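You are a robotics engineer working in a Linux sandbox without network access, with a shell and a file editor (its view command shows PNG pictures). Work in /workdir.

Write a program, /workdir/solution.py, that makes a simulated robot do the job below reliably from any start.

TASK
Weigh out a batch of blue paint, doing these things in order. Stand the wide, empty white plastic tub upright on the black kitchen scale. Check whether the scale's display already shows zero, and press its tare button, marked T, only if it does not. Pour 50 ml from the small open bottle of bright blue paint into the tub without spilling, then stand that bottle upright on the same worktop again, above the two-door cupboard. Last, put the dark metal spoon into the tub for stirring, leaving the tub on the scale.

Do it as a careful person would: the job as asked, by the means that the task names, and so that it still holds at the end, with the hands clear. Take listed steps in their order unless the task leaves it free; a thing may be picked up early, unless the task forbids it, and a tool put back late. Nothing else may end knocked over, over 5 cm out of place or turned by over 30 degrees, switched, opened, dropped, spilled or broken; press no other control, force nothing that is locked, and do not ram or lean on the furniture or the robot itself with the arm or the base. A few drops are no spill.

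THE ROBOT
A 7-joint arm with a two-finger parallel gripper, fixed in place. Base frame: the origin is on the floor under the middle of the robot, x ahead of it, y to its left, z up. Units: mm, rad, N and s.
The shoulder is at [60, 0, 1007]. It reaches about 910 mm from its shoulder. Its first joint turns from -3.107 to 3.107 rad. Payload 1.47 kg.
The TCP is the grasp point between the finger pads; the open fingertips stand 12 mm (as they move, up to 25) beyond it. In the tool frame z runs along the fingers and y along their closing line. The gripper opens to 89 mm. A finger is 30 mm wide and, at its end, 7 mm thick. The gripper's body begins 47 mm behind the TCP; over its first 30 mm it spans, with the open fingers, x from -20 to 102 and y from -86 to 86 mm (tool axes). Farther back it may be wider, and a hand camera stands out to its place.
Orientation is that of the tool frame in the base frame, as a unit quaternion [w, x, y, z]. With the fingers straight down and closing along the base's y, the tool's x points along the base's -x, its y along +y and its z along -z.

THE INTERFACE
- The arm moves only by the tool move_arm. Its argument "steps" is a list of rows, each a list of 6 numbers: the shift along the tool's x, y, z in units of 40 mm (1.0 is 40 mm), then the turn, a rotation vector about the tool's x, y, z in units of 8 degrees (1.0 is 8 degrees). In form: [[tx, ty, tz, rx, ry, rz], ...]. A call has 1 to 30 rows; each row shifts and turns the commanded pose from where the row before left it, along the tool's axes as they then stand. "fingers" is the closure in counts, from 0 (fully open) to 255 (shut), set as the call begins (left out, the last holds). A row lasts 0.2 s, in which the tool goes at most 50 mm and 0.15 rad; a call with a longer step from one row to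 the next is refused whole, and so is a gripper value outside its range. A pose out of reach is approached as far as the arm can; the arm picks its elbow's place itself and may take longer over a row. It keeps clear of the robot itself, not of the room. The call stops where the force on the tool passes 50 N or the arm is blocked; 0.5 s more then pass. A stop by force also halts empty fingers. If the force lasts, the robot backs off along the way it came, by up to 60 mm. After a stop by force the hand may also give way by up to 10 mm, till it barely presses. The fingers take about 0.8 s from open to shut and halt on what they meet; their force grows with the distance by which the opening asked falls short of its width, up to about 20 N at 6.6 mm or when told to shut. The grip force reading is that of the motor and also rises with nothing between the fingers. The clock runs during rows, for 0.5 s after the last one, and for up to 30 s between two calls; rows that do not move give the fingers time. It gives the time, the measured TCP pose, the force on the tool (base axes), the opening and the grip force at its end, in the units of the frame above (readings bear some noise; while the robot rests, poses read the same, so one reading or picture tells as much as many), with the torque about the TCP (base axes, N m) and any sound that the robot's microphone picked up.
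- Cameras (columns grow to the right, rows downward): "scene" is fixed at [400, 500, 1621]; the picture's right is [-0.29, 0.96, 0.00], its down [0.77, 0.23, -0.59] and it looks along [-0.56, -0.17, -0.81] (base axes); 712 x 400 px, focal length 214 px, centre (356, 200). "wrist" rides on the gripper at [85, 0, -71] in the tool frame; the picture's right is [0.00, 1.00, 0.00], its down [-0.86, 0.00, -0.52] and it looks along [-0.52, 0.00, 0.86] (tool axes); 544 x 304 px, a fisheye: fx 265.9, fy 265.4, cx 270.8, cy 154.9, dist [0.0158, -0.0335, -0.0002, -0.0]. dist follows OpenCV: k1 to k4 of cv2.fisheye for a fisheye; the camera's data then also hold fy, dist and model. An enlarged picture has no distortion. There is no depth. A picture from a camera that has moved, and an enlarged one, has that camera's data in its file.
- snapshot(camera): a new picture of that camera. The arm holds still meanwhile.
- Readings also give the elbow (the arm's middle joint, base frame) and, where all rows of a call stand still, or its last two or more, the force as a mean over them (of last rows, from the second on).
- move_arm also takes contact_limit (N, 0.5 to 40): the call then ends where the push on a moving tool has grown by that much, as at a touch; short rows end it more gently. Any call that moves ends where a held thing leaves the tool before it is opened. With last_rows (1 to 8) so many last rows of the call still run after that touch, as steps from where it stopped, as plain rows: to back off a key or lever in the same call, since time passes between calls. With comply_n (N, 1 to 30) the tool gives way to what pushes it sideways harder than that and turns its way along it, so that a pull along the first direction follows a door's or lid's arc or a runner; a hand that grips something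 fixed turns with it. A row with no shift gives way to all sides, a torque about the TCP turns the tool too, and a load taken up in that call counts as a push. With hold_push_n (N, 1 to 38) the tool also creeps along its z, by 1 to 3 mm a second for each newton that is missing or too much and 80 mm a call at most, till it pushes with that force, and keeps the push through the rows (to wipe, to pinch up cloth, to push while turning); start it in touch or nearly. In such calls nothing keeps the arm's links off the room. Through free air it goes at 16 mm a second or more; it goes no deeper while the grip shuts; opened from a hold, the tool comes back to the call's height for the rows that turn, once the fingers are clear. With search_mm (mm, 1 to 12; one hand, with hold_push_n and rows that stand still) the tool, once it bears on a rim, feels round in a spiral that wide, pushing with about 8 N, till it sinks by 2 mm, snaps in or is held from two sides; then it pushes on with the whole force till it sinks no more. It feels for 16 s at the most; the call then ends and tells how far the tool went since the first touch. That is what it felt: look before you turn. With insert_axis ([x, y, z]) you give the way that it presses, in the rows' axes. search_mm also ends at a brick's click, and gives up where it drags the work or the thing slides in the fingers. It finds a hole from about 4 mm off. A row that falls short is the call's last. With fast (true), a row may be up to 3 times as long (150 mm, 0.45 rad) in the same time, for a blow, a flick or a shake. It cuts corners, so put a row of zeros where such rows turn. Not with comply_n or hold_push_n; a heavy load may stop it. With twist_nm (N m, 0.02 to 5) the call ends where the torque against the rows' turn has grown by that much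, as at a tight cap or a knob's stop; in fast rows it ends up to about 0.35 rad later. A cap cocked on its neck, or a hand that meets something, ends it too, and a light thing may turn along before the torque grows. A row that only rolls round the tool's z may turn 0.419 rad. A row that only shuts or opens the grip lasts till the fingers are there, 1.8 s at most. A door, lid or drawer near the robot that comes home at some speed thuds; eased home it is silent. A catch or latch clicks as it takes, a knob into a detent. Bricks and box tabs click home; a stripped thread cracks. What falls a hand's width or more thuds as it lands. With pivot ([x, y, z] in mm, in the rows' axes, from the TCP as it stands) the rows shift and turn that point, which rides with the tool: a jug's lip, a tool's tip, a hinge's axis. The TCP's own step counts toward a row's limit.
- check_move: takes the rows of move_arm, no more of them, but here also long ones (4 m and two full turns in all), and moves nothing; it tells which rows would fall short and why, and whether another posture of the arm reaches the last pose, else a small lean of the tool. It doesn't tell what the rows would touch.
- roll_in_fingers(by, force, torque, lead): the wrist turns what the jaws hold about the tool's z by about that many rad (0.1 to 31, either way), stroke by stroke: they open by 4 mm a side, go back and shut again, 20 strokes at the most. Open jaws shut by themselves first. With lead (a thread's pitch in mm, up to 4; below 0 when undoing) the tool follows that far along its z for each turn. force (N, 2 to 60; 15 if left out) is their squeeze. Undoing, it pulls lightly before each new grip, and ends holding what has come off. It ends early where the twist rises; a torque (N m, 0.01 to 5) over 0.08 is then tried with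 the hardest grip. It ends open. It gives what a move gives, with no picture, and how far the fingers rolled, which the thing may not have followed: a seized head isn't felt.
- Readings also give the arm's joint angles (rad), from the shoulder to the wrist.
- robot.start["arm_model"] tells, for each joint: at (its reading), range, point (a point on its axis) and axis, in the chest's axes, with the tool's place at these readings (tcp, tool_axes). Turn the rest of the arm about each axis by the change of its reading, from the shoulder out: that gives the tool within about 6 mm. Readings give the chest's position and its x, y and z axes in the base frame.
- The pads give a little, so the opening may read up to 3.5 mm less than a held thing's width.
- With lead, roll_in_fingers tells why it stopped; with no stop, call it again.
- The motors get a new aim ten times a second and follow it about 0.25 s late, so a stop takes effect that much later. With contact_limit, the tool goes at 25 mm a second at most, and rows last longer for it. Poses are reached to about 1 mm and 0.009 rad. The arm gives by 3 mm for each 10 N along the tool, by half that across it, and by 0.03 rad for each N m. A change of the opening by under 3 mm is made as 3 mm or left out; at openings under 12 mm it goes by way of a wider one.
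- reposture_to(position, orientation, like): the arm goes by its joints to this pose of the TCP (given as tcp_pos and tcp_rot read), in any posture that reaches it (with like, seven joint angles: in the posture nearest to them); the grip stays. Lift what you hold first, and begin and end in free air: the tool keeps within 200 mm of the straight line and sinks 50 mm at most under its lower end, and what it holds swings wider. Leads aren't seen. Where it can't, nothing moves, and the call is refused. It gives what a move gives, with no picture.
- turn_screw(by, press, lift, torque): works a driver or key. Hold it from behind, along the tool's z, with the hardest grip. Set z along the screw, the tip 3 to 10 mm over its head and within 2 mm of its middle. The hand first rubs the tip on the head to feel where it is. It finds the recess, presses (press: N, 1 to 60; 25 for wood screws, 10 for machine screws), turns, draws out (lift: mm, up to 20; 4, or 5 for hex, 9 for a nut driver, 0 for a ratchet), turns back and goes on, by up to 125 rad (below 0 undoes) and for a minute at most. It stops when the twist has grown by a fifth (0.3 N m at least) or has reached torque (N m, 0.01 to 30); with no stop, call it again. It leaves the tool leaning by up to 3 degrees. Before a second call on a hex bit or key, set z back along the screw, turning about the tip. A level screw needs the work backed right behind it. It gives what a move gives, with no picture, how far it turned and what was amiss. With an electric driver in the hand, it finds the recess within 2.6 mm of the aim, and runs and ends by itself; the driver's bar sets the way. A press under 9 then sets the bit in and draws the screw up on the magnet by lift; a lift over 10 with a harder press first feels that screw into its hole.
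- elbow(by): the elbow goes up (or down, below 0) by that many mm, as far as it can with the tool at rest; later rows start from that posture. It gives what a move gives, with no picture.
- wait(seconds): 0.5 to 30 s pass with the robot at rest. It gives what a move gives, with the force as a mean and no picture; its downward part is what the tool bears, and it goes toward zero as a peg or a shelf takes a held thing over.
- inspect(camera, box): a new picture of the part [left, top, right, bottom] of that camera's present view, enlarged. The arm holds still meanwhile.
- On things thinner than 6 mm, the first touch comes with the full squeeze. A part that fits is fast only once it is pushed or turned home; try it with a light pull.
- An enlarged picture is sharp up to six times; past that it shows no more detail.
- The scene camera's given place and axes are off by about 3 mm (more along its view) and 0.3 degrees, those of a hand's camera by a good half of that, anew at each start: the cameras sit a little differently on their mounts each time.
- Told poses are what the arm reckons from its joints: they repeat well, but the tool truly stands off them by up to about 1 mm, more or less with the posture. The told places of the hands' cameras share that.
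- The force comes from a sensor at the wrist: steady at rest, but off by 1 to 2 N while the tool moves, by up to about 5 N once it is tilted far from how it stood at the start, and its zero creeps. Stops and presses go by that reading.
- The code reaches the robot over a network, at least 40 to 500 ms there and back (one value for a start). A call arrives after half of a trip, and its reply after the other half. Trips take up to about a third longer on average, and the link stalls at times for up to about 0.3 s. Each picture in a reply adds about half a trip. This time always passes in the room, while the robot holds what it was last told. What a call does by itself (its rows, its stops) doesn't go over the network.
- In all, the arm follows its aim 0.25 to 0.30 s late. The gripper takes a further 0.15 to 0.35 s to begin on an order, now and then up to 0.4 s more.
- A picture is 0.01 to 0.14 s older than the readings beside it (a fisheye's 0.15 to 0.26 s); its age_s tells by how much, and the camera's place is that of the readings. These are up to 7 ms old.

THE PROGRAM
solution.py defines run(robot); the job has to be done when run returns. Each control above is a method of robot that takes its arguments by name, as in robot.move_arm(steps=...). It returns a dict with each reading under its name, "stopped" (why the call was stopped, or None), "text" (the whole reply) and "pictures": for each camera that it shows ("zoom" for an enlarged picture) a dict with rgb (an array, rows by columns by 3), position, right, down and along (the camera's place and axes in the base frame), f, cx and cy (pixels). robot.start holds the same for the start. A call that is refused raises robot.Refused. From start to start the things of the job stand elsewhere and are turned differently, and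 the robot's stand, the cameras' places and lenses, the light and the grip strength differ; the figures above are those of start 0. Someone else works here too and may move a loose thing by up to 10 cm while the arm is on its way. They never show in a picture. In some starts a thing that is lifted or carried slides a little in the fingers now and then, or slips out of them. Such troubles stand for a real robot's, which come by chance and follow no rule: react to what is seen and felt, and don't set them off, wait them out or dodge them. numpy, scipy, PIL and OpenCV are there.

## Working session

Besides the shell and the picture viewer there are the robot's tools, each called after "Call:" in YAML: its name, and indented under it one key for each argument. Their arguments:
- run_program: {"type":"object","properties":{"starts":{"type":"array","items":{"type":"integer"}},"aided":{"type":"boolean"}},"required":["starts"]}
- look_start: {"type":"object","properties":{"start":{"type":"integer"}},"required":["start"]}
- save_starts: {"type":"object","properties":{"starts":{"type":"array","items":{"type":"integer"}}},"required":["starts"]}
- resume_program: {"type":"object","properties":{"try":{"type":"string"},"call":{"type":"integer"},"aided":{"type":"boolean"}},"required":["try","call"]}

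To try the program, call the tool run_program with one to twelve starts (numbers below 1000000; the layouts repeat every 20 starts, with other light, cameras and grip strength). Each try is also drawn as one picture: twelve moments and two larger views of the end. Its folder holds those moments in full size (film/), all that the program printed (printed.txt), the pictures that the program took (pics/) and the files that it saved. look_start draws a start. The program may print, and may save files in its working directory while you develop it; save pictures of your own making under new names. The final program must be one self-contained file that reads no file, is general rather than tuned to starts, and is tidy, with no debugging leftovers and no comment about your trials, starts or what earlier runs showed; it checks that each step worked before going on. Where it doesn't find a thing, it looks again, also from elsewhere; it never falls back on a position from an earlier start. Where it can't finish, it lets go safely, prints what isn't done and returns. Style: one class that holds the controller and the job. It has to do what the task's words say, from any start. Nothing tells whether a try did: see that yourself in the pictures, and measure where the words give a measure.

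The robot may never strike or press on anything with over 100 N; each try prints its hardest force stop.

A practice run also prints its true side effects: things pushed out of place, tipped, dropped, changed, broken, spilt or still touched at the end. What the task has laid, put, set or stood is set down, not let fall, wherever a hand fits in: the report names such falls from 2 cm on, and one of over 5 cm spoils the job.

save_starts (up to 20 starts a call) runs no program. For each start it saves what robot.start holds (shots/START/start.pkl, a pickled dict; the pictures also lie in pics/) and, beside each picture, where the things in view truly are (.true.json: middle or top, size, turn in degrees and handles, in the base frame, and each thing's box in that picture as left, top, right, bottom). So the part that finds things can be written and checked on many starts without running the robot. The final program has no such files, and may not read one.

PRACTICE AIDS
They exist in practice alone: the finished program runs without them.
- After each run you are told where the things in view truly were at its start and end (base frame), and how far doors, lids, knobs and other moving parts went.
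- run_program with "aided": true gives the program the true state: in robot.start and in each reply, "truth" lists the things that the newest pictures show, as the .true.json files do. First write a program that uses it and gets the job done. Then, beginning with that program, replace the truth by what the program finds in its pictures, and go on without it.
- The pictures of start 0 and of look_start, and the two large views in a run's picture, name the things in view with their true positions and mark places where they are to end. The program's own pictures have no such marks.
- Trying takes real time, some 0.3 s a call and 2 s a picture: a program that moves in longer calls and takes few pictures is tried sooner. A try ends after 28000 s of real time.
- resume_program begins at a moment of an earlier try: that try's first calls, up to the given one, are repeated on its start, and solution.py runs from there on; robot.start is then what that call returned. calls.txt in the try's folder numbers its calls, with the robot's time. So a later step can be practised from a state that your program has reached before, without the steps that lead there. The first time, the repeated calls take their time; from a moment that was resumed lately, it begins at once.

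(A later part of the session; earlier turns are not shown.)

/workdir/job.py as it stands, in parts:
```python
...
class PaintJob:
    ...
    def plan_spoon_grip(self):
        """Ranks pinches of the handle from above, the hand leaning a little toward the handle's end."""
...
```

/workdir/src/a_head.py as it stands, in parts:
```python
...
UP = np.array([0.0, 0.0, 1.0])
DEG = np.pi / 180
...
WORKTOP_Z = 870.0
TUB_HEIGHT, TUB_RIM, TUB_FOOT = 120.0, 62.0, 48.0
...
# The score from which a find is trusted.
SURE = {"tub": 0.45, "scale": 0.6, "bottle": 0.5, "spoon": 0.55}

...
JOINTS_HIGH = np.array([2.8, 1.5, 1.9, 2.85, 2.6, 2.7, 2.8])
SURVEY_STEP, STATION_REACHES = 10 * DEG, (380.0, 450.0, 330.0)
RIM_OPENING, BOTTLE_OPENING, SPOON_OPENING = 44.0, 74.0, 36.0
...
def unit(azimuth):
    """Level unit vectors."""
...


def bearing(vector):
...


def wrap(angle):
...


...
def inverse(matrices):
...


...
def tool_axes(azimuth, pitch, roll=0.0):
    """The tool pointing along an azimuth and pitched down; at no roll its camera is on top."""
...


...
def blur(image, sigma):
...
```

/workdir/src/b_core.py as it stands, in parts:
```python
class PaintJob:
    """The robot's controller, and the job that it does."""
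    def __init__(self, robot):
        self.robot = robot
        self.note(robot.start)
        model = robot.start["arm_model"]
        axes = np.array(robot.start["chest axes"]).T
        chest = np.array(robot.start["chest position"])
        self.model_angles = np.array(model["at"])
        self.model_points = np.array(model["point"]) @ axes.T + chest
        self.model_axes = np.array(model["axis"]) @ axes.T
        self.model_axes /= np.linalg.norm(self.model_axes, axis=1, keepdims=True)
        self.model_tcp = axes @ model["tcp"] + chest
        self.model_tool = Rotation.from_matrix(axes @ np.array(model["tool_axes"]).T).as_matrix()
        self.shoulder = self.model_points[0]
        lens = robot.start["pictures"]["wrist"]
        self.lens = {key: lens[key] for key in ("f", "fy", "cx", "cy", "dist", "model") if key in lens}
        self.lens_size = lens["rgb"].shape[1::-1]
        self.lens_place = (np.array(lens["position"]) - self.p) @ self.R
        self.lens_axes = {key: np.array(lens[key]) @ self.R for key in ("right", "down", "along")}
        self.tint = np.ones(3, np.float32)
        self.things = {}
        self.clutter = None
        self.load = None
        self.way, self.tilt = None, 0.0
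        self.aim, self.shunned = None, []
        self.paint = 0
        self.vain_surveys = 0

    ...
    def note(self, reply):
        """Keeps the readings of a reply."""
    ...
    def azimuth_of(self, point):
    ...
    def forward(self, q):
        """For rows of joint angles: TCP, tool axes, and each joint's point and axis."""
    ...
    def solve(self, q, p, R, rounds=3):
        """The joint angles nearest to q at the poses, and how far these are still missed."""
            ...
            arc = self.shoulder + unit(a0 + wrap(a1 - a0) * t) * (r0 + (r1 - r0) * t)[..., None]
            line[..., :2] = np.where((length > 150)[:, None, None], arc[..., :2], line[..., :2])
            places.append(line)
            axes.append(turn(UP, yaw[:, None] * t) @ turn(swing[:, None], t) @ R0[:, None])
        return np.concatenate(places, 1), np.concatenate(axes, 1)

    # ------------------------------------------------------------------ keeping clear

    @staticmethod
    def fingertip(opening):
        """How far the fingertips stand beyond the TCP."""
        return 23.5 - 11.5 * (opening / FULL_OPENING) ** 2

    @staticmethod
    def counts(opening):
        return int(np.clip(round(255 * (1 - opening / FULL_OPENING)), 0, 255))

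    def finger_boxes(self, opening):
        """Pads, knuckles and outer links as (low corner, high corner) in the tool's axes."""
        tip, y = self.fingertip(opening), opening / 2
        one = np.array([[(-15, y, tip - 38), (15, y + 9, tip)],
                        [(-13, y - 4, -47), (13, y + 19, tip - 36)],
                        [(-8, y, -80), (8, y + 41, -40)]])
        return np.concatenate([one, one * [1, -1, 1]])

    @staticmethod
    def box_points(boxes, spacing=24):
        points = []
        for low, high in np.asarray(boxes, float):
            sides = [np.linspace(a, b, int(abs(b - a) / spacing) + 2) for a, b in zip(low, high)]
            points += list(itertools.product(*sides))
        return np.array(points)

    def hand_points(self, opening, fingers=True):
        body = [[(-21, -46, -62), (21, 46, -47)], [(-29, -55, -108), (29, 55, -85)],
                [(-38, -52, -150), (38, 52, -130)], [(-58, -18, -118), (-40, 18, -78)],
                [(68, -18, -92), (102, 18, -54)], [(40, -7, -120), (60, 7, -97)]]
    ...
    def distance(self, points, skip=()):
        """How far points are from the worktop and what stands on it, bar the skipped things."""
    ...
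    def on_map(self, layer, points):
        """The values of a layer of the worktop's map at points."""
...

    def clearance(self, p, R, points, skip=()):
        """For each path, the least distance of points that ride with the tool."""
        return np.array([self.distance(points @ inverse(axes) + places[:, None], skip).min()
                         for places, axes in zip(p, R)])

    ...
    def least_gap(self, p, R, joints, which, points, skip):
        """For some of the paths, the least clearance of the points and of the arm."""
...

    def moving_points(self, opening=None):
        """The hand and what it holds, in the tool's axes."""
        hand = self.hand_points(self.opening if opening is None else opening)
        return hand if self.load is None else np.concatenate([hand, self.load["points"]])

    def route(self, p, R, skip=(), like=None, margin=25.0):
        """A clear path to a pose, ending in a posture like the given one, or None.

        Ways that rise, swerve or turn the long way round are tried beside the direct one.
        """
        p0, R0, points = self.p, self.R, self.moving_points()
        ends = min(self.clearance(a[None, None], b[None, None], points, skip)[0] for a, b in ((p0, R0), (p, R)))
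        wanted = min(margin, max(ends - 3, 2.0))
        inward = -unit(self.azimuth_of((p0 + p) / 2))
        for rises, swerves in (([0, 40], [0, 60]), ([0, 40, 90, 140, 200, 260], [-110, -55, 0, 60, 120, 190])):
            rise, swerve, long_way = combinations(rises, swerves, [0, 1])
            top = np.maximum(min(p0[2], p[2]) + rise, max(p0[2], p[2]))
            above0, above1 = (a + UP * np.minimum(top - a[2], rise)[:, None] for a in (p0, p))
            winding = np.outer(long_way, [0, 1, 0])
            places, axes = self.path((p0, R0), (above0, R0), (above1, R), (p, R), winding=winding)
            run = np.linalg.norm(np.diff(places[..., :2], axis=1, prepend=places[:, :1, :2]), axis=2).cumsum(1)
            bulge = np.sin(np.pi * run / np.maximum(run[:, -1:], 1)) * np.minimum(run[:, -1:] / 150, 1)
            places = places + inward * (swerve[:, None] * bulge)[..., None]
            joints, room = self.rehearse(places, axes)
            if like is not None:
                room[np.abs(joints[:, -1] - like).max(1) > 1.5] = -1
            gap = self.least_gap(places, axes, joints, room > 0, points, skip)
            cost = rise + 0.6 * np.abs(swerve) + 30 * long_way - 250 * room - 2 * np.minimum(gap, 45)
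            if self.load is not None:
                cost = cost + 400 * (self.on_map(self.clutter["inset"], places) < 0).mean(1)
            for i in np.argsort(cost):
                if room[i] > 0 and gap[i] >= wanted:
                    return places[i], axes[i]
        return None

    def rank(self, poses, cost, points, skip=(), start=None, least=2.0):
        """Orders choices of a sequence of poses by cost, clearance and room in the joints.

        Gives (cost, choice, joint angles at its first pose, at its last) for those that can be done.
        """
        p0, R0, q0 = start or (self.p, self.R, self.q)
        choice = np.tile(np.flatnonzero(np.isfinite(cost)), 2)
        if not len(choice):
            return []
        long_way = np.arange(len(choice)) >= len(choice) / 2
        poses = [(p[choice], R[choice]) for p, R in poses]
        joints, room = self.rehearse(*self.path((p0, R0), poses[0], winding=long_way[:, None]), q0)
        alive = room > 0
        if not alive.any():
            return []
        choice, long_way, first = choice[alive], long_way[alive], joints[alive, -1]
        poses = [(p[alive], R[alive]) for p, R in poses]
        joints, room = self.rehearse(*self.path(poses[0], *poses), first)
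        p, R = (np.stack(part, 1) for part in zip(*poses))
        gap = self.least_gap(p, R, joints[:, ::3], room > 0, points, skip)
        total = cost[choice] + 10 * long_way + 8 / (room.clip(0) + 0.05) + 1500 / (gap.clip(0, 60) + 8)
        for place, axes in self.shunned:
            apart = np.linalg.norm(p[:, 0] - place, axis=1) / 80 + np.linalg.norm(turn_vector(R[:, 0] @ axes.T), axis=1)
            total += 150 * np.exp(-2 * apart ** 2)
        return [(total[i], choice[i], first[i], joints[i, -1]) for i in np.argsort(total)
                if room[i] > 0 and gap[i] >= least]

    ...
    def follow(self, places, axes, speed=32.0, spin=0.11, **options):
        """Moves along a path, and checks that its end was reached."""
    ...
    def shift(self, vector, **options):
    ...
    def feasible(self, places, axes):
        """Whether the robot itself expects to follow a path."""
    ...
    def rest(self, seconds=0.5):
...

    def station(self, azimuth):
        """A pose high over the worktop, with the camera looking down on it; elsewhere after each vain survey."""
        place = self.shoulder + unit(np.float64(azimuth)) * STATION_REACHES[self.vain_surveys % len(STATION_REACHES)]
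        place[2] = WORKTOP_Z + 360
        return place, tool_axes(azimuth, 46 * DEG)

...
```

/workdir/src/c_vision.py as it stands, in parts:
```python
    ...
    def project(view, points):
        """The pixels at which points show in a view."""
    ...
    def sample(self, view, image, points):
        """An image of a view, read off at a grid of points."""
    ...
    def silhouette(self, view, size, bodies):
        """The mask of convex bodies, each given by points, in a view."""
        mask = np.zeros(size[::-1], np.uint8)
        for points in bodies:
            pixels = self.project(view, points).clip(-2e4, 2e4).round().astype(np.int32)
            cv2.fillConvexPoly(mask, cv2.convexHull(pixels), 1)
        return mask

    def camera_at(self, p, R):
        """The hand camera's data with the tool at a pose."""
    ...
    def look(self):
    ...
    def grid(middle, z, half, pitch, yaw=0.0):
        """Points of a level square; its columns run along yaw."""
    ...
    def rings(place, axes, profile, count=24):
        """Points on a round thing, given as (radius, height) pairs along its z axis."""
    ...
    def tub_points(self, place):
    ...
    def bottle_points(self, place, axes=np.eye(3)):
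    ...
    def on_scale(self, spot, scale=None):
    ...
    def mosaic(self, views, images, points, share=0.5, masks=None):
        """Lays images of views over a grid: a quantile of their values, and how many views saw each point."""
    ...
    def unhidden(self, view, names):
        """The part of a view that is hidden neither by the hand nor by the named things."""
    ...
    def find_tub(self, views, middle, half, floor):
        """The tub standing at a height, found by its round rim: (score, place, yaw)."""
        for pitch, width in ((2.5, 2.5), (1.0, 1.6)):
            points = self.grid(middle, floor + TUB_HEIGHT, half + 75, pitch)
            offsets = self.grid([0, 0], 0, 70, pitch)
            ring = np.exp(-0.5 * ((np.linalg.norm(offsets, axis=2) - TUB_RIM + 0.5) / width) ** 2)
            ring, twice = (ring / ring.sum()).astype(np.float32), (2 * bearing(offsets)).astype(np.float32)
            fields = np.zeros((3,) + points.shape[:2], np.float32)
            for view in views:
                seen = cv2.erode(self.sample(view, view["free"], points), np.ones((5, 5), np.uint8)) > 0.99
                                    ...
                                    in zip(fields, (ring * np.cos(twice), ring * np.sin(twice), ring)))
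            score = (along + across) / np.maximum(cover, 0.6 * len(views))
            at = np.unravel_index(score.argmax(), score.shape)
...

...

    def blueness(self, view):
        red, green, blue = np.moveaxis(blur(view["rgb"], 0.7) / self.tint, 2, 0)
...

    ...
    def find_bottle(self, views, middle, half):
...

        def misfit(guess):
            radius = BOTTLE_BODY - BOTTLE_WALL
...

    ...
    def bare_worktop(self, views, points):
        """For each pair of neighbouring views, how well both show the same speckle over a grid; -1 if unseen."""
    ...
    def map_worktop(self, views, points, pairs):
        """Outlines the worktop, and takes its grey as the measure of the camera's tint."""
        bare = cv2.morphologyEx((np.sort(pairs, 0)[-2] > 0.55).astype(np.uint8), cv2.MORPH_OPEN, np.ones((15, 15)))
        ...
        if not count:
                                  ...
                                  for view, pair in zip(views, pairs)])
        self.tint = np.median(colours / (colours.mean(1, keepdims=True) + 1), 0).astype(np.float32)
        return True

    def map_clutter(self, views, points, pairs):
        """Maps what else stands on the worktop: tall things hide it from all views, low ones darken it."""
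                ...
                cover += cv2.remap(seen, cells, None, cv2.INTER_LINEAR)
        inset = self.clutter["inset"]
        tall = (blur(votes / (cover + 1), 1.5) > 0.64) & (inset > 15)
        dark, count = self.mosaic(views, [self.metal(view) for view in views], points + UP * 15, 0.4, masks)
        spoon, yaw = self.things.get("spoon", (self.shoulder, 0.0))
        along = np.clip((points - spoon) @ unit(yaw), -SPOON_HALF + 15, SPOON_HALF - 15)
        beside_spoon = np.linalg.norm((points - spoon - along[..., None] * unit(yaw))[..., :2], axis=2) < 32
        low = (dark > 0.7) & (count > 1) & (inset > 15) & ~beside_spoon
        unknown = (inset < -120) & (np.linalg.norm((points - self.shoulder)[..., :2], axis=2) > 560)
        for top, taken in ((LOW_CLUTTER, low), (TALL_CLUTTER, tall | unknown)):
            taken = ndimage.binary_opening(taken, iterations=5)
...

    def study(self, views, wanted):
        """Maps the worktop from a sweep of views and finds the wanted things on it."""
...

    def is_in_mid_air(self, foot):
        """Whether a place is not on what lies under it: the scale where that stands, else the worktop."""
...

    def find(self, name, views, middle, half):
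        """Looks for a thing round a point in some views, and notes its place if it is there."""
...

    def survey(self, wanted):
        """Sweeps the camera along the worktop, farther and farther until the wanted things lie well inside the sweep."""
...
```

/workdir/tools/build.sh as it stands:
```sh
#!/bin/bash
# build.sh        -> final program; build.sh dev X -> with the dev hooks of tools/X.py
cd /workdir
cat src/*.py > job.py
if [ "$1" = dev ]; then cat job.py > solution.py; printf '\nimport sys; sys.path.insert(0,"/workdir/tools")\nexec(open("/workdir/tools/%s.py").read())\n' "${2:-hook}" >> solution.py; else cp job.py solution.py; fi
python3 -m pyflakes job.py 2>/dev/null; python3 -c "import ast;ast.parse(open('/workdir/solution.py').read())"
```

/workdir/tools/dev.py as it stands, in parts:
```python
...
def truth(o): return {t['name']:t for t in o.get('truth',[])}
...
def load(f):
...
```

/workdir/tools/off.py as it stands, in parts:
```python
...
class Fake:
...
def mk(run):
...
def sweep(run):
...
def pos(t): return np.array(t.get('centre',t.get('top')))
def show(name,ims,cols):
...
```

View /workdir/view/a.png

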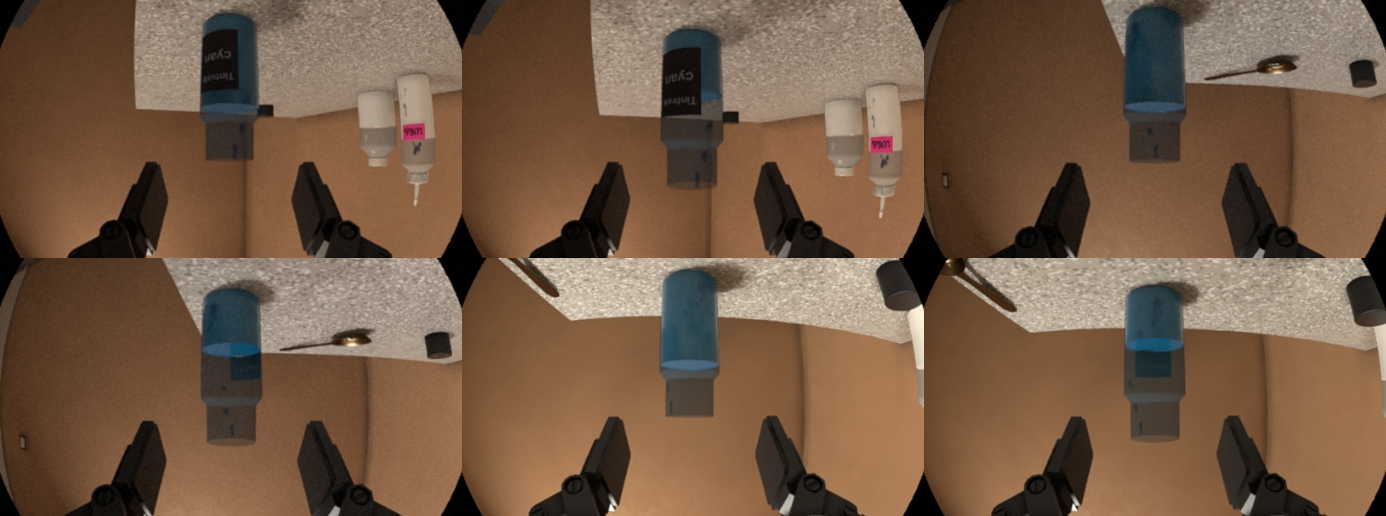

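```bash
cd /workdir && python3 - <<'E'
def sub(f,a,b):
    s=open(f).read(); assert s.count(a)==1,(f,a,s.count(a)); open(f,'w').write(s.replace(a,b))
A,B,C,D=['src/'+x for x in ('a_head.py','b_core.py','c_vision.py','d_job.py')]
s=open(C).read()
i,k=s.index('    def blueness'),s.index('        def misfit(guess)')
s=s[:i]+'''    def paint_in(self, view):
        """How blue each pixel is, and which ones tell: not the hidden, the black of a label or a glint in the paint."""
        red, green, blue = np.moveaxis(blur(view["rgb"], 0.7) / self.tint, 2, 0)
        blueness = np.clip(np.minimum(blue - red, 1.5 * (green - red)) / (blue + red + 12) / 0.3, 0, 1)
        black = green < 0.27 * self.brightness
        covered = ndimage.binary_fill_holes(black | (blueness > 0.5)) & (blueness < 0.5)
        covered = cv2.morphologyEx(covered.astype(np.uint8), cv2.MORPH_OPEN, np.ones((3, 3), np.uint8))
        return blueness, self.unhidden(view, ["tub"]) & (1 - covered)

    def paint_outline(self, view, blueness, mask, point):
        """The extent of the blue patch round a point, as (directions, reaches in px), where it is unhidden."""
        blue = cv2.morphologyEx(((blueness > 0.6) & (mask > 0)).astype(np.uint8),
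                                cv2.MORPH_OPEN, np.ones((3, 3), np.uint8))
        around = self.silhouette(view, view["size"], [self.rings(point, np.eye(3), [(20, -30), (20, 30)])])
        labels, _ = ndimage.label(blue)
        pixels = np.argwhere(np.isin(labels, labels[(around > 0) & (blue > 0)]))[:, ::-1]
        if len(pixels) < 40:
            return np.zeros((0, 2)), np.zeros(0)
        directions = unit(np.linspace(0, 2 * np.pi, 32, endpoint=False))[:, :2]
        tips = pixels[(pixels @ directions.T).argmax(0)]
        inner = cv2.erode(mask, np.ones((7, 7), np.uint8), borderValue=0)[tips[:, 1], tips[:, 0]] > 0
        return directions[inner], (tips * directions).sum(1)[inner] + 0.5

    def find_bottle(self, views, middle, half):
        """The bottle, found by the upright column of paint in it: (score, place, yaw)."""
        paints = [self.paint_in(view) for view in views]
        points = self.grid(middle, WORKTOP_Z, half, 4.0)
        votes, cover = np.zeros((2,) + points.shape[:2])
        for view, (blueness, mask) in zip(views, paints):
            for z in (8, 22, 36, 50):
                seen = self.sample(view, mask, points + UP * z)
                votes += seen * self.sample(view, blueness, points + UP * z)
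                cover += seen
        score = blur(votes, 2.5) / np.maximum(blur(cover, 2.5), min(1.2 * len(views), 6))
        at = np.unravel_index(score.argmax(), score.shape)
        outlines = [self.paint_outline(view, *paint, points[at] + UP * 40) for view, paint in zip(views, paints)]
        if sum(len(reaches) for _, reaches in outlines) < 12:
            return 0.0, points[at], 0.0

'''+s[k:]
open(C,'w').write(s)
sub(C,'''        self.tint = np.median(colours / (colours.mean(1, keepdims=True) + 1), 0).astype(np.float32)
''','''        self.tint = np.median(colours / (colours.mean(1, keepdims=True) + 1), 0).astype(np.float32)
        self.brightness = np.median(colours)
''')
sub(C,"the measure of the camera's tint.","the measure of the camera's tint and brightness.")
sub(B,"self.tint = np.ones(3, np.float32)","self.tint, self.brightness = np.ones(3, np.float32), 150.0")
sub(C,"np.maximum(cover, 0.6 * len(views))","np.maximum(cover, min(0.6 * len(views), 3))")
E
tools/build.sh; cat > tools/data.py <<'E'
from off import *
N={'tub':'rinse tub','scale':'kitchen scale pan','bottle':'cyan paint bottle','spoon':'old spoon'}
def truth_of(run):
    n=int(run.split('start')[-1])%20+20
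    T=json.load(open((glob.glob(f'runs/009_start{n}')+glob.glob(f'runs/010_start{n}'))[0]+'/truth.json'))
    for t in json.load(open(f'shots/{n%20}/pics/000_scene.true.json'))['things']: T.setdefault(t['name'],t)
    return T
def files(run): return sorted(glob.glob(run+'/pics/*_wrist.png'))[1:]
def meta(f): return json.load(open(f[:-4]+'.json'))
def first_sweep(run):
    j=mk(run); V=[]; seen=set()
    for f in files(run):
        d=meta(f)
        if d['position'][2]<1330: break
        a=round(j.azimuth_of(np.array(d['position']))/DEG)
        if a in seen or (V and abs(np.hypot(*(np.array(d['position'])-j.shoulder)[:2])-r0)>20): break
        r0=np.hypot(*(np.array(d['position'])-j.shoulder)[:2]); seen.add(a); V.append((a,view(j,f)))
    return j,[v for a,v in sorted(V,key=lambda x:x[0])],truth_of(run)
SW=sorted(glob.glob('runs/011_*')+glob.glob('runs/012_*')+glob.glob('runs/014_*')+glob.glob('runs/017_*'))
E
cat > /tmp/t10.py <<'E'
from data import *
for run in SW:
    j,V,T=first_sweep(run); mid=pos(T['paint cupboard worktop']); pts=j.grid(mid,870,640,2.); j.map_worktop(V,pts,j.bare_worktop(V,pts))
    tp=pos(T[N['tub']]); bp=pos(T[N['bottle']]); tp[2]=bp[2]=870
    s,p,_=j.find_tub(V,mid,500,870); o='%s n%d br%.0f tub %.2f %s'%(run[5:],len(V),j.brightness,s,(p-tp)[:2].round(1))
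    def hide(P):
        W=[dict(v) for v in V]
        for v in W: v['free']=v['free']&(1-cv2.dilate(j.silhouette(v,v['size'],[P]),np.ones((7,7),np.uint8)))
        return W
    o+=' false %.2f'%j.find_tub(hide(j.tub_points(tp)),mid,600,870)[0]
    j.things['tub']=(tp,0.); s,p,_=j.find_bottle(V,mid,500); o+=' | bottle %.2f %s false %.2f'%(s,(p-bp)[:2].round(1),j.find_bottle(hide(j.bottle_points(bp)),mid,600)[0])
    for f in files(run):
        d=meta(f)
        if d['position'][2]<1030 and d['down'][2]>0.3:
            s,p,_=j.find_bottle([view(j,f,74)],bp,120); a=unit(bearing(np.array(d['along']))); o+=' | close %.2f along %.1f side %.1f'%(s,(p-bp)@a,np.cross(a,p-bp)[2])
    print(o)
E
./py /tmp/t10.py
```

```text
011_start22 n8 br131 tub 0.68 [ 0. -1.] false 0.18 | bottle 0.91 [-1.5  1.8] false 0.00
011_start24 n9 br132 tub 0.68 [ 1. -1.] false 0.13 | bottle 0.89 [ 2.3 -2.6] false 0.00
011_start30 n9 br143 tub 0.62 [1.5 2.5] false 0.17 | bottle 0.77 [ 1.7 -0.7] false 0.00Traceback (most recent call last):
  File "/tmp/t10.py", line 3, in <module>
    j,V,T=first_sweep(run); mid=pos(T['paint cupboard worktop']); pts=j.grid(mid,870,640,2.); j.map_worktop(V,pts,j.bare_worktop(V,pts))
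                                                                                              ~~~~~~~~~~~~~^^^^^^^^^^^^^^^^^^^^^^^^^^^^^
  File "/workdir/job.py", line 816, in map_worktop
    bare = cv2.morphologyEx((np.sort(pairs, 0)[-2] > 0.55).astype(np.uint8), cv2.MORPH_OPEN, np.ones((15, 15)))
                             ~~~~~~~~~~~~~~~~~^^^^
IndexError: index -2 is out of bounds for axis 0 with size 0
```

```bash
cd /workdir && sed -i "s/^SW=sorted(\(.*\))$/SW=[r for r in sorted(\1) if r not in('runs\/011_start32',)]/" tools/data.py && sed -i 's/^for run in SW:/for run in SW[3:]:/' /tmp/t10.py && ./py /tmp/t10.py; wc -l job.py
```

```text
011_start35 n10 br138 tub 0.66 [ 3.  -0.5] false 0.19 | bottle 0.91 [ 3.3 -0.8] false 0.00
011_start38 n9 br125 tub 0.67 [-1.5  0.5] false 0.19 | bottle 0.92 [-1.1 -0.1] false 0.00
012_start0 n9 br125 tub 0.68 [-0.5  0.5] false 0.17 | bottle 0.86 [ 2.1 -0.6] false 0.00
012_start24 n9 br132 tub 0.68 [ 1. -1.] false 0.13 | bottle 0.89 [ 2.3 -2.7] false 0.00 | close 1.00 along 1.3 side -0.6 | close 0.00 along 66.2 side 3.0 | close 0.77 along 1.7 side -1.4 | close 0.00 along 20.2 side -14.6
014_start0 n13 br127 tub 0.67 [-0.5  1.5] false 0.17 | bottle 0.84 [-1.3 -0.7] false 0.00 | close 0.94 along -0.6 side -0.3 | close 0.00 along 0.5 side 0.8 | close 0.00 along -118.7 side -21.3
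017_start21 n13 br141 tub 0.63 [3.  1.5] false 0.16 | bottle 0.77 [ 1.5 -0.6] false 0.00 | close 0.00 along 4.2 side -169.7 | close 0.00 along 4.9 side -169.6
017_start23 n15 br126 tub 0.64 [ 0.5 -0.5] false 0.17 | bottle 0.47 [-2.7 -5.3] false 0.00
017_start26 n12 br135 tub 0.65 [ 1. -2.] false 0.16 | bottle 0.59 [0.8 0.3] false 0.00 | close 0.96 along 7.7 side 0.5 | close 0.80 along 7.6 side -0.2
017_start27 n10 br166 tub 0.65 [ 2. -1.] false 0.15 | bottle 0.82 [ 2.2 -1.8] false 0.00 | close 0.00 along -124.7 side -76.8 | close 0.00 along -100.0 side -66.3
017_start32 n22 br129 tub 0.68 [ 2. -2.] false 0.14 | bottle 0.91 [ 1.2 -3.6] false 0.00 | close 0.97 along 4.0 side -0.1
017_start35 n9 br139 tub 0.67 [ 3.  -0.5] false 0.18 | bottle 0.91 [ 3.1 -0.6] false 0.00 | close 0.98 along 3.6 side 0.4 | close 0.81 along 5.4 side 1.6
1355 job.py
```

```bash
cd /workdir && cat >> tools/data.py <<'E'
class Offline:
    class Refused(Exception): pass
    def check_move(s,steps): return {'text':''}
def state(pat,k=0):
    f=sorted(glob.glob(pat),key=lambda f:int(f[:-4].split('_')[-1]))[k]; j=PaintJob(Fake(int(f.split('start')[1].split('/')[0]))); j.__dict__.update(pickle.load(open(f,'rb'))[0]); j.robot=Offline(); return j
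def draw(j,paths=()):
    c=j.clutter; im=np.full(c['inset'].shape+(3,),60,np.uint8); im[c['inset']>0]=170
    for top,g in c['gaps']: im[g<=0]=(0,0,255) if top>100 else (0,200,0)
    px=lambda p: tuple(int(x) for x in (np.array(p)[:2]-c['corner'])/c['pitch'])
    for k,(p,y) in j.things.items():
        if k=='scale': cv2.polylines(im,[np.array([px(j.on_scale(a)) for a in((-85,-128),(85,-128),(85,92),(-85,92))])],True,(0,0,0),1)
        elif k=='spoon': cv2.line(im,px(p-unit(y)*77),px(p+unit(y)*77),(0,90,160),2); cv2.circle(im,px(p-unit(y)*47),9,(0,90,160),-1)
        else: cv2.circle(im,px(p),31 if k=='tub' else 12,(255,255,255) if k=='tub' else (255,100,0),1)
    for q in j.moving_points()@j.R.T+j.p: cv2.circle(im,px(q),0,(255,0,255),-1)
    for P in paths: cv2.polylines(im,[np.array([px(a) for a in P])],False,(0,255,255),1)
    cv2.circle(im,px(j.shoulder),5,(255,255,0),-1)
    return im,px
E
cat > /tmp/t11.py <<'E'
from data import *
ims=[]
def dr(j,run):
    im,px=draw(j)
    for k,tt in truth_of(run).items():
        if 'centre' in tt and 'size' in tt and 850<tt.get('foot_top_z',[0])[0]<880 and k not in N.values() and 'scale' not in k: cv2.circle(im,px(pos(tt)),int(min(tt['size'][:2])/4),(0,255,255),1)
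    ims.append(im[::-1])
j=state('runs/017_start32/bring_bottle*'); dr(j,'start32')
for pts in (j.hand_points(j.opening),j.load['points']): print(j.clearance(j.p[None,None],j.R[None,None],pts))
j=state('runs/017_start21/take_spoon*'); dr(j,'start21'); j.opening=36; j.p,j.R=j.station(j.azimuth_of(j.things['spoon'][0])); j.q=j.solve(np.array([[.2,-.8,0,2.25,0,.95,0]]),j.p,j.R,12)[0][0]
rk,look,(p,R)=j.plan_spoon_grip(); print(rk,j.things['spoon'],[j.clearance(p[i][None,None],R[i][None,None],j.hand_points(36),['worktop']) for i in range(4)])
j=state('runs/017_start21/take_spoon*',3); dr(j,'start21')
show('a',ims,3)
E
./py /tmp/t11.py
```

```text
[1.]
[3.]
[] (array([652.4 , 107.31, 870.  ]), np.float64(-1.4835298641951804)) [array([-13.49]), array([-10.66]), array([-13.49]), array([-12.21])]
```

View /workdir/view/a.png

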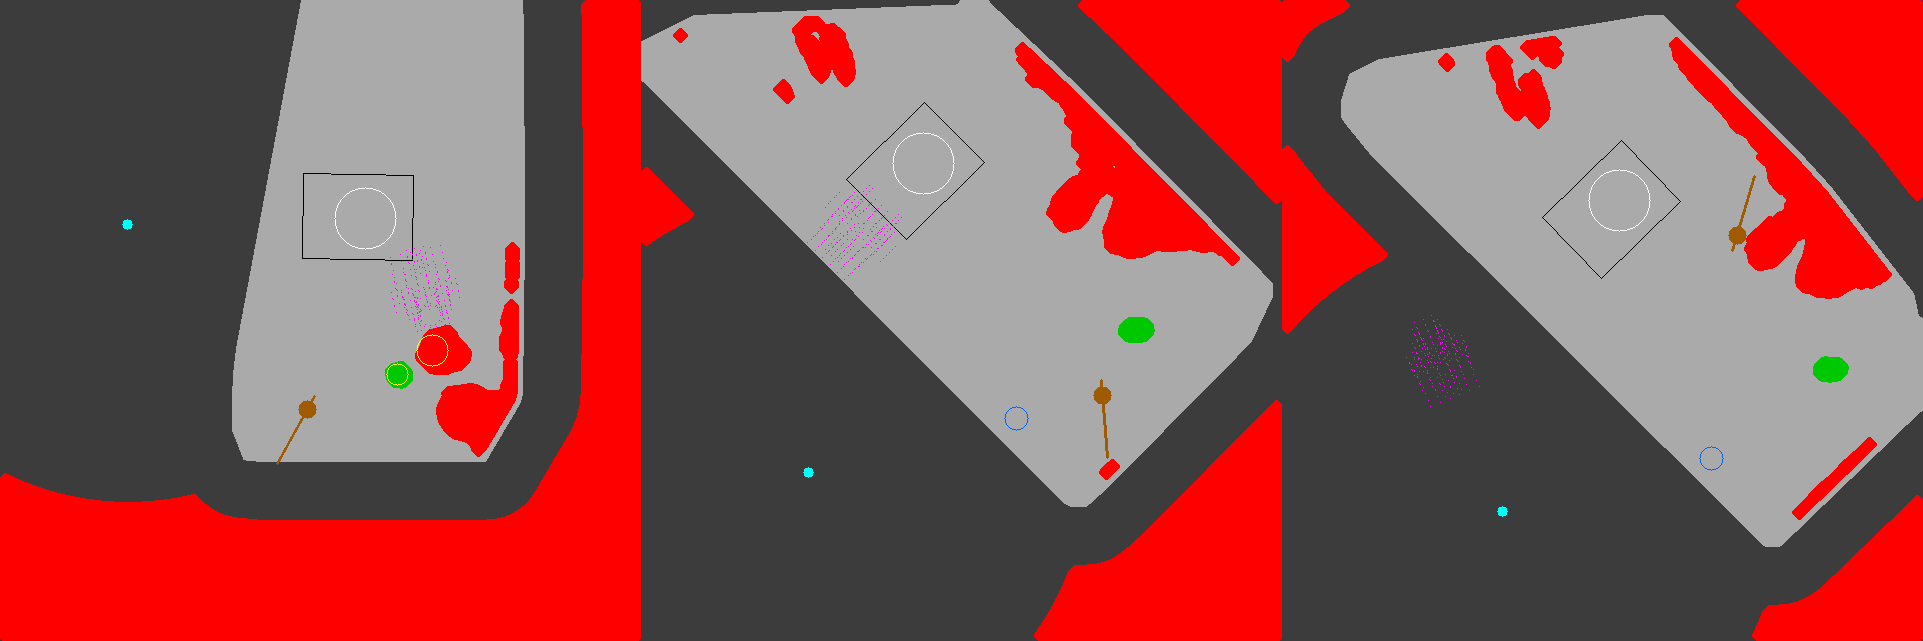

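```bash
cd /workdir && cat > /tmp/t12.py <<'E'
from data import *
for run in SW[2:3]+SW[7:]:
    j,V,T=first_sweep(run); mid=pos(T['paint cupboard worktop']); pts=j.grid(mid,870,640,2.); P=j.bare_worktop(V,pts); j.map_worktop(V,pts,P)
    r=np.linalg.norm((pts-j.shoulder)[...,:2],axis=2); ins=j.clutter['inset']>10
    D=np.array([np.linalg.norm((pts-v['position'])[...,:2],axis=2) for v in V[:-1]]); m=(P>-1)&ins
    print(run[5:],' '.join('%d:%.2f/%.2f'%(d,*np.percentile(P[m&(np.abs(D-d)<40)],[30,70])) for d in range(50,700,80) if (m&(np.abs(D-d)<40)).sum()>100))
E
./py /tmp/t12.py
```

```text
011_start30 50:0.90/0.94 130:0.82/0.91 210:0.74/0.88 290:0.74/0.87 370:0.72/0.90 450:0.76/0.92 530:0.69/0.90 610:0.68/0.88 690:0.59/0.82
014_start0 50:0.86/0.92 130:0.84/0.91 210:0.79/0.89 290:0.73/0.87 370:0.72/0.91 450:0.83/0.95 530:0.81/0.94 610:0.73/0.91 690:0.63/0.83
017_start21 50:0.69/0.85 130:0.75/0.84 210:0.72/0.83 290:0.67/0.81 370:0.62/0.79 450:0.63/0.80 530:0.59/0.79 610:0.54/0.76 690:0.47/0.74
017_start23 50:0.90/0.93 130:0.84/0.92 210:0.70/0.89 290:0.75/0.89 370:0.75/0.91 450:0.81/0.94 530:0.81/0.93 610:0.78/0.91 690:0.66/0.87
017_start26 50:0.84/0.89 130:0.83/0.89 210:0.77/0.87 290:0.67/0.84 370:0.67/0.85 450:0.72/0.87 530:0.67/0.85 610:0.61/0.82 690:0.49/0.75
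017_start27 50:0.63/0.89 130:0.77/0.89 210:0.78/0.87 290:0.76/0.85 370:0.75/0.89 450:0.81/0.93 530:0.84/0.93 610:0.80/0.90 690:0.70/0.86
017_start32 50:0.68/0.86 130:0.76/0.87 210:0.77/0.86 290:0.71/0.83 370:0.65/0.80 450:0.64/0.80 530:0.60/0.78 610:0.54/0.75 690:0.42/0.69
017_start35 50:0.90/0.95 130:0.88/0.94 210:0.82/0.91 290:0.76/0.90 370:0.75/0.94 450:0.76/0.95 530:0.74/0.94 610:0.76/0.92 690:0.66/0.85
```

```bash
cd /workdir && python3 - <<'E'
def sub(f,a,b):
    s=open(f).read(); assert s.count(a)==1,(f,a,s.count(a)); open(f,'w').write(s.replace(a,b))
A,B,C,D=['src/'+x for x in ('a_head.py','b_core.py','c_vision.py','d_job.py')]
sub(C,'''        for points in bodies:
            pixels = self.project(view, points).clip(-2e4, 2e4).round().astype(np.int32)
            cv2.fillConvexPoly(mask, cv2.convexHull(pixels), 1)
''','''        for points in bodies:
            ahead = points[(points - view["position"]) @ view["along"] > 0]
            if len(ahead):
                pixels = self.project(view, ahead).clip(-2e4, 2e4).round().astype(np.int32)
                cv2.fillConvexPoly(mask, cv2.convexHull(pixels), 1)
''')
sub(C,'''        return blueness, self.unhidden(view, ["tub"]) & (1 - covered)
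''','''        sees_into_tub = view["position"][2] > WORKTOP_Z + 2 * TUB_HEIGHT
        return blueness, self.unhidden(view, ["tub"] if sees_into_tub else []) & (1 - covered)
''')
sub(C,'''        votes, cover = np.zeros((2,) + points.shape[:2])
        for view, mask, agreement in zip(views, masks, bare):
            seen = ((agreement > -1) * self.sample(view, mask, points)).astype(np.float32)
            hidden = (np.clip((0.7 - agreement) / 0.3, 0, 1) * seen).astype(np.float32)
            eye = view["position"] - UP * WORKTOP_Z
            for z in range(25, 110, 15):
''','''        inset = self.clutter["inset"]
        usual = np.percentile(pairs[(pairs > -1) & (inset > 0)], 70)
        votes, cover = np.zeros((2,) + points.shape[:2])
        for view, mask, agreement in zip(views, masks, bare):
            seen = ((agreement > -1) * (inset > 0) * self.sample(view, mask, points)).astype(np.float32)
            hidden = (np.clip((0.75 - agreement / usual) / 0.33, 0, 1) * seen).astype(np.float32)
            eye = view["position"] - UP * WORKTOP_Z
            for z in range(10, 110, 15):
''')
sub(C,'''        inset = self.clutter["inset"]
        tall = ''','''        tall = ''')
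s=open(C).read()
i,k=s.index('    def study('),s.index('    def is_in_mid_air')
s=s[:i]+'''    @staticmethod
    def square_round(points):
        """The middle and half side of the square that holds some points."""
        low, high = points.min(0), points.max(0)
        return (low + high) / 2, (high - low)[:2].max() / 2

    def study(self, views, wanted):
        """Maps the worktop from a sweep of views and finds the wanted things on it."""
        outward = unit(np.array([self.azimuth_of(view["position"]) + side for view in views for side in (-0.4, 0.4)]))
        middle, half = self.square_round(self.shoulder + np.r_[outward * 100, outward * 900])
        points = self.grid(middle, WORKTOP_Z, half, 2.0)
        pairs = self.bare_worktop(views, points)
        for name in wanted:
            self.things.pop(name, None)
        if self.map_worktop(views, points, pairs):
            in_reach = np.linalg.norm((points - self.shoulder)[..., :2], axis=2) < 820
            for name in wanted:
                self.find(name, views, *self.square_round(points[in_reach & (self.clutter["inset"] > -10)]))
            self.map_clutter(views, points, pairs)

'''+s[k:]
i=s.index('    def survey(')
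s=s[:i]+'''    def worktop_goes_on(self, azimuth):
        spots = self.shoulder + unit(azimuth) * np.linspace(250, 750, 11)[:, None]
        return self.clutter is None or self.on_map(self.clutter["inset"], spots).max() > 0

    def survey(self, wanted):
        """Sweeps the camera along the worktop, farther and farther until the wanted things lie well inside the sweep."""
        views, ends, limits = {}, [-2, 2], [-18, 18]
        while True:
            steps = [wrap(self.azimuth_of(place) - self.first_azimuth) / SURVEY_STEP for place, _ in self.things.values()]
            ends = [max(min([ends[0]] + [round(step - 1.4) for step in steps]), limits[0]),
                    min(max([ends[1]] + [round(step + 1.4) for step in steps]), limits[1])]
            if ends[0] in views and ends[1] in views:
                break
            for side, run in enumerate((range(0, ends[0] - 1, -1), range(1, ends[1] + 1))):
                for step in (step for step in run if step not in views):
                    if not self.go_to_station(self.first_azimuth + step * SURVEY_STEP):
                        limits[side] = step + (1, -1)[side]
                        break
                    views[step] = self.look()
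            if len(views) < 3:
                raise RuntimeError("the camera cannot be brought over the worktop")
            self.study([views[step] for step in sorted(views)], wanted)
            if any(name not in self.things for name in wanted):
                ends = [end + more * self.worktop_goes_on(self.first_azimuth + end * SURVEY_STEP)
                        for end, more in zip(ends, (-3, 3))]
        for name in wanted:
            if name not in self.things:
                self.vain_surveys += 1
                raise RuntimeError(f"the {name} is nowhere to be seen")
'''
open(C,'w').write(s)
sub(B,'''        self.tint, self.brightness''','''        self.first_azimuth = self.azimuth_of(self.p)
        self.tint, self.brightness''')
sub(A,'(380.0, 450.0, 330.0)','(380.0, 330.0, 430.0)')
sub(A,'"tub": 0.45, "scale": 0.6, "bottle": 0.5','"tub": 0.36, "scale": 0.6, "bottle": 0.25')
s=open(B).read()
i=s.index('    def station(')
s=s[:i]+'''    def station(self, azimuth, farther=0.0):
        """A pose high over the worktop, with the camera looking down on it; elsewhere after each vain survey."""
        reach = STATION_REACHES[self.vain_surveys % len(STATION_REACHES)] + farther
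        place = self.shoulder + unit(np.float64(azimuth)) * reach
        place[2] = WORKTOP_Z + 360
        return place, tool_axes(azimuth, 46 * DEG)

    def go_to_station(self, azimuth):
        """Brings the empty hand to a station with the elbow straight up, and tells whether that had room."""
        if self.p[2] < WORKTOP_Z + 300:
            here = self.azimuth_of(self.p)
            ways = (self.route(*self.station(here + side * DEG)) for side in (0, 25, -25))
            way = next((way for way in ways if way and self.feasible(*way)), None)
            if way:
                self.follow(*way)
            else:
                self.shift(UP * (WORKTOP_Z + 300 - self.p[2]) - unit(here) * 60)
        for farther in (0, 40, 80):
            p, R = self.station(azimuth, farther)
            q, _ = self.solve(np.array([[wrap(azimuth), -0.8, 0, 2.25, 0, 0.95, 0]]), p, R, rounds=12)
            quaternion = np.roll(Rotation.from_matrix(R).as_quat(), 1)
            try:
                reply = self.robot.reposture_to(position=p.tolist(), orientation=quaternion.tolist(), like=q[0].tolist())
            except self.robot.Refused:
                continue
            if self.note(reply)["stopped"]:
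                raise RuntimeError("the arm was stopped: " + str(reply["stopped"]))
            return True
        self.rest()
        return False
'''
i,k=s.index('    def clearance('),s.index('    def moving_points')
s=s[:i]+'''    def arm_gaps(self, joints):
        """For rows of joint angles, the least distance of wrist, forearm and elbow."""
        tcp, tool, points, axes = self.forward(joints)
        elbow, wrist = points[:, 3], points[:, 5]
        balls = [(tcp - tool[..., 2] * back, 50) for back in (170, 210, 250)]
        balls += [(wrist + axes[:, 5] * side, 50) for side in (-55, 0, 55)]
        balls += [(wrist + (elbow - wrist) * t, 70) for t in np.linspace(0.25, 1, 5)]
        return np.min([self.distance(centres) - radius for centres, radius in balls], 0)

    def gaps(self, p, R, points, skip=()):
        """For each pose of a path, the least distance of points that ride with the tool."""
        return self.distance(points @ inverse(R) + p[:, None], skip).min(1)

'''+s[k:]
open(B,'w').write(s)
sub(B,'''        ends = min(self.clearance(a[None, None], b[None, None], points, skip)[0] for a, b in ((p0, R0), (p, R)))
        wanted = min(margin, max(ends - 3, 2.0))
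''','')
sub(B,'''        Ways that rise, swerve or turn the long way round are tried beside the direct one.
''','''        Ways that rise, swerve or turn the long way round are tried beside the direct one.
        Near its ends a way need be no clearer than these are.
''')
sub(B,'''            gap = self.least_gap(places, axes, joints, room > 0, points, skip)
            cost = rise + 0.6 * np.abs(swerve) + 30 * long_way - 250 * room - 2 * np.minimum(gap, 45)
            if self.load is not None:
                cost = cost + 400 * (self.on_map(self.clutter["inset"], places) < 0).mean(1)
            for i in np.argsort(cost):
                if room[i] > 0 and gap[i] >= wanted:
                    return places[i], axes[i]
        return None
''','''            cost = rise + 0.6 * np.abs(swerve) + 30 * long_way - 250 * room
            if self.load is not None:
                cost += 400 * (self.on_map(self.clutter["inset"], places) < 0).mean(1)
            cost[room <= 0] = np.inf
            for i in np.flatnonzero(room > 0):
                gap = np.minimum(self.gaps(places[i], axes[i], points, skip), self.arm_gaps(joints[i]))
                funnel = np.min([gap[end] - 3 + 0.25 * (np.linalg.norm(places[i] - places[i, end], axis=1) - 50).clip(0)
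                                 for end in (0, -1)], 0)
                needed = np.minimum(funnel, np.clip(min(gap[0], gap[-1]) - 3, 2, margin))
                cost[i] += 3 * (np.minimum(funnel, 45) - gap).max() if np.all(gap >= needed) else np.inf
            if np.isfinite(cost.min()):
                return places[cost.argmin()], axes[cost.argmin()]
        return None
''')
sub(B,'''        gap = self.least_gap(p, R, joints[:, ::3], room > 0, points, skip)
''','''        gap = np.array([min(self.gaps(p[i], R[i], points, skip).min(), self.arm_gaps(joints[i, ::3]).min())
                        if room[i] > 0 else -np.inf for i in range(len(p))])
''')
E
tools/build.sh; cat > tools/maps.py <<'E'
from data import *
ims=[]
for run in [r for r in SW if any(a in r for a in sys.argv[1:])]:
    j,V,T=first_sweep(run); t=time.time(); j.study(V,['tub','bottle','scale','spoon'])
    print(run[5:],{k:(p-pos(T[N[k]]))[:2].round().astype(int).tolist() for k,(p,y) in j.things.items()},'%.0fs'%(time.time()-t))
    c=j.clutter; pts=j.grid(pos(T['paint cupboard worktop']),WORKTOP_Z,600,2.0,T['paint cupboard worktop']['yaw']*DEG)[150:-130,:-50]
    m,_=j.mosaic(V,[v['grey'] for v in V],pts); im=cv2.cvtColor(m.astype(np.uint8),cv2.COLOR_GRAY2BGR)
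    for (top,g) in c['gaps']+[(0,-c['inset'])]:
        cs,_=cv2.findContours((j.on_map(g,pts)<=0).astype(np.uint8),cv2.RETR_LIST,1); cv2.drawContours(im,cs,-1,(0,0,255) if top>100 else (0,255,0) if top else (255,0,0),1)
    for k,tt in T.items():
        if 'centre' in tt and 'size' in tt and 850<tt.get('foot_top_z',[0])[0]<880 and k not in N.values() and 'scale' not in k:
            cs,_=cv2.findContours((np.linalg.norm((pts-pos(tt))[...,:2],axis=2)<min(tt['size'][:2])/2).astype(np.uint8),cv2.RETR_LIST,1); cv2.drawContours(im,cs,-1,(0,255,255),1)
    ims.append(im[::-1])
show('a',ims,3)
E
./py tools/maps.py 017 011_start38 011_start30 014
```

```text
011_start30 {'tub': [1, 3], 'bottle': [2, -1], 'scale': [0, 1], 'spoon': [-1, 1]} 9s
011_start38 {'tub': [-2, 0], 'bottle': [-1, 0], 'scale': [-1, -2], 'spoon': [-2, 0]} 10s
014_start0 {'tub': [0, 1], 'bottle': [-1, -1], 'scale': [-1, 0], 'spoon': [-1, 0]} 14s
017_start21 {'tub': [3, 1], 'bottle': [1, -1], 'scale': [3, 2], 'spoon': [5, -1]} 13s
017_start23 {'tub': [0, 0], 'bottle': [-3, -5], 'scale': [0, -2], 'spoon': [2, -1]} 16s
017_start26 {'tub': [2, -2], 'bottle': [1, 0], 'scale': [2, -2], 'spoon': [-1, 0]} 13s
017_start27 {'tub': [2, 0], 'bottle': [2, -2], 'scale': [2, -2], 'spoon': [1, -1]} 12s
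017_start32 {'tub': [2, -2], 'bottle': [1, -4], 'scale': [1, 0], 'spoon': [-1, -3]} 25s
017_start35 {'tub': [3, -1], 'bottle': [3, -1], 'scale': [4, -4], 'spoon': [1, -1]} 11s
```

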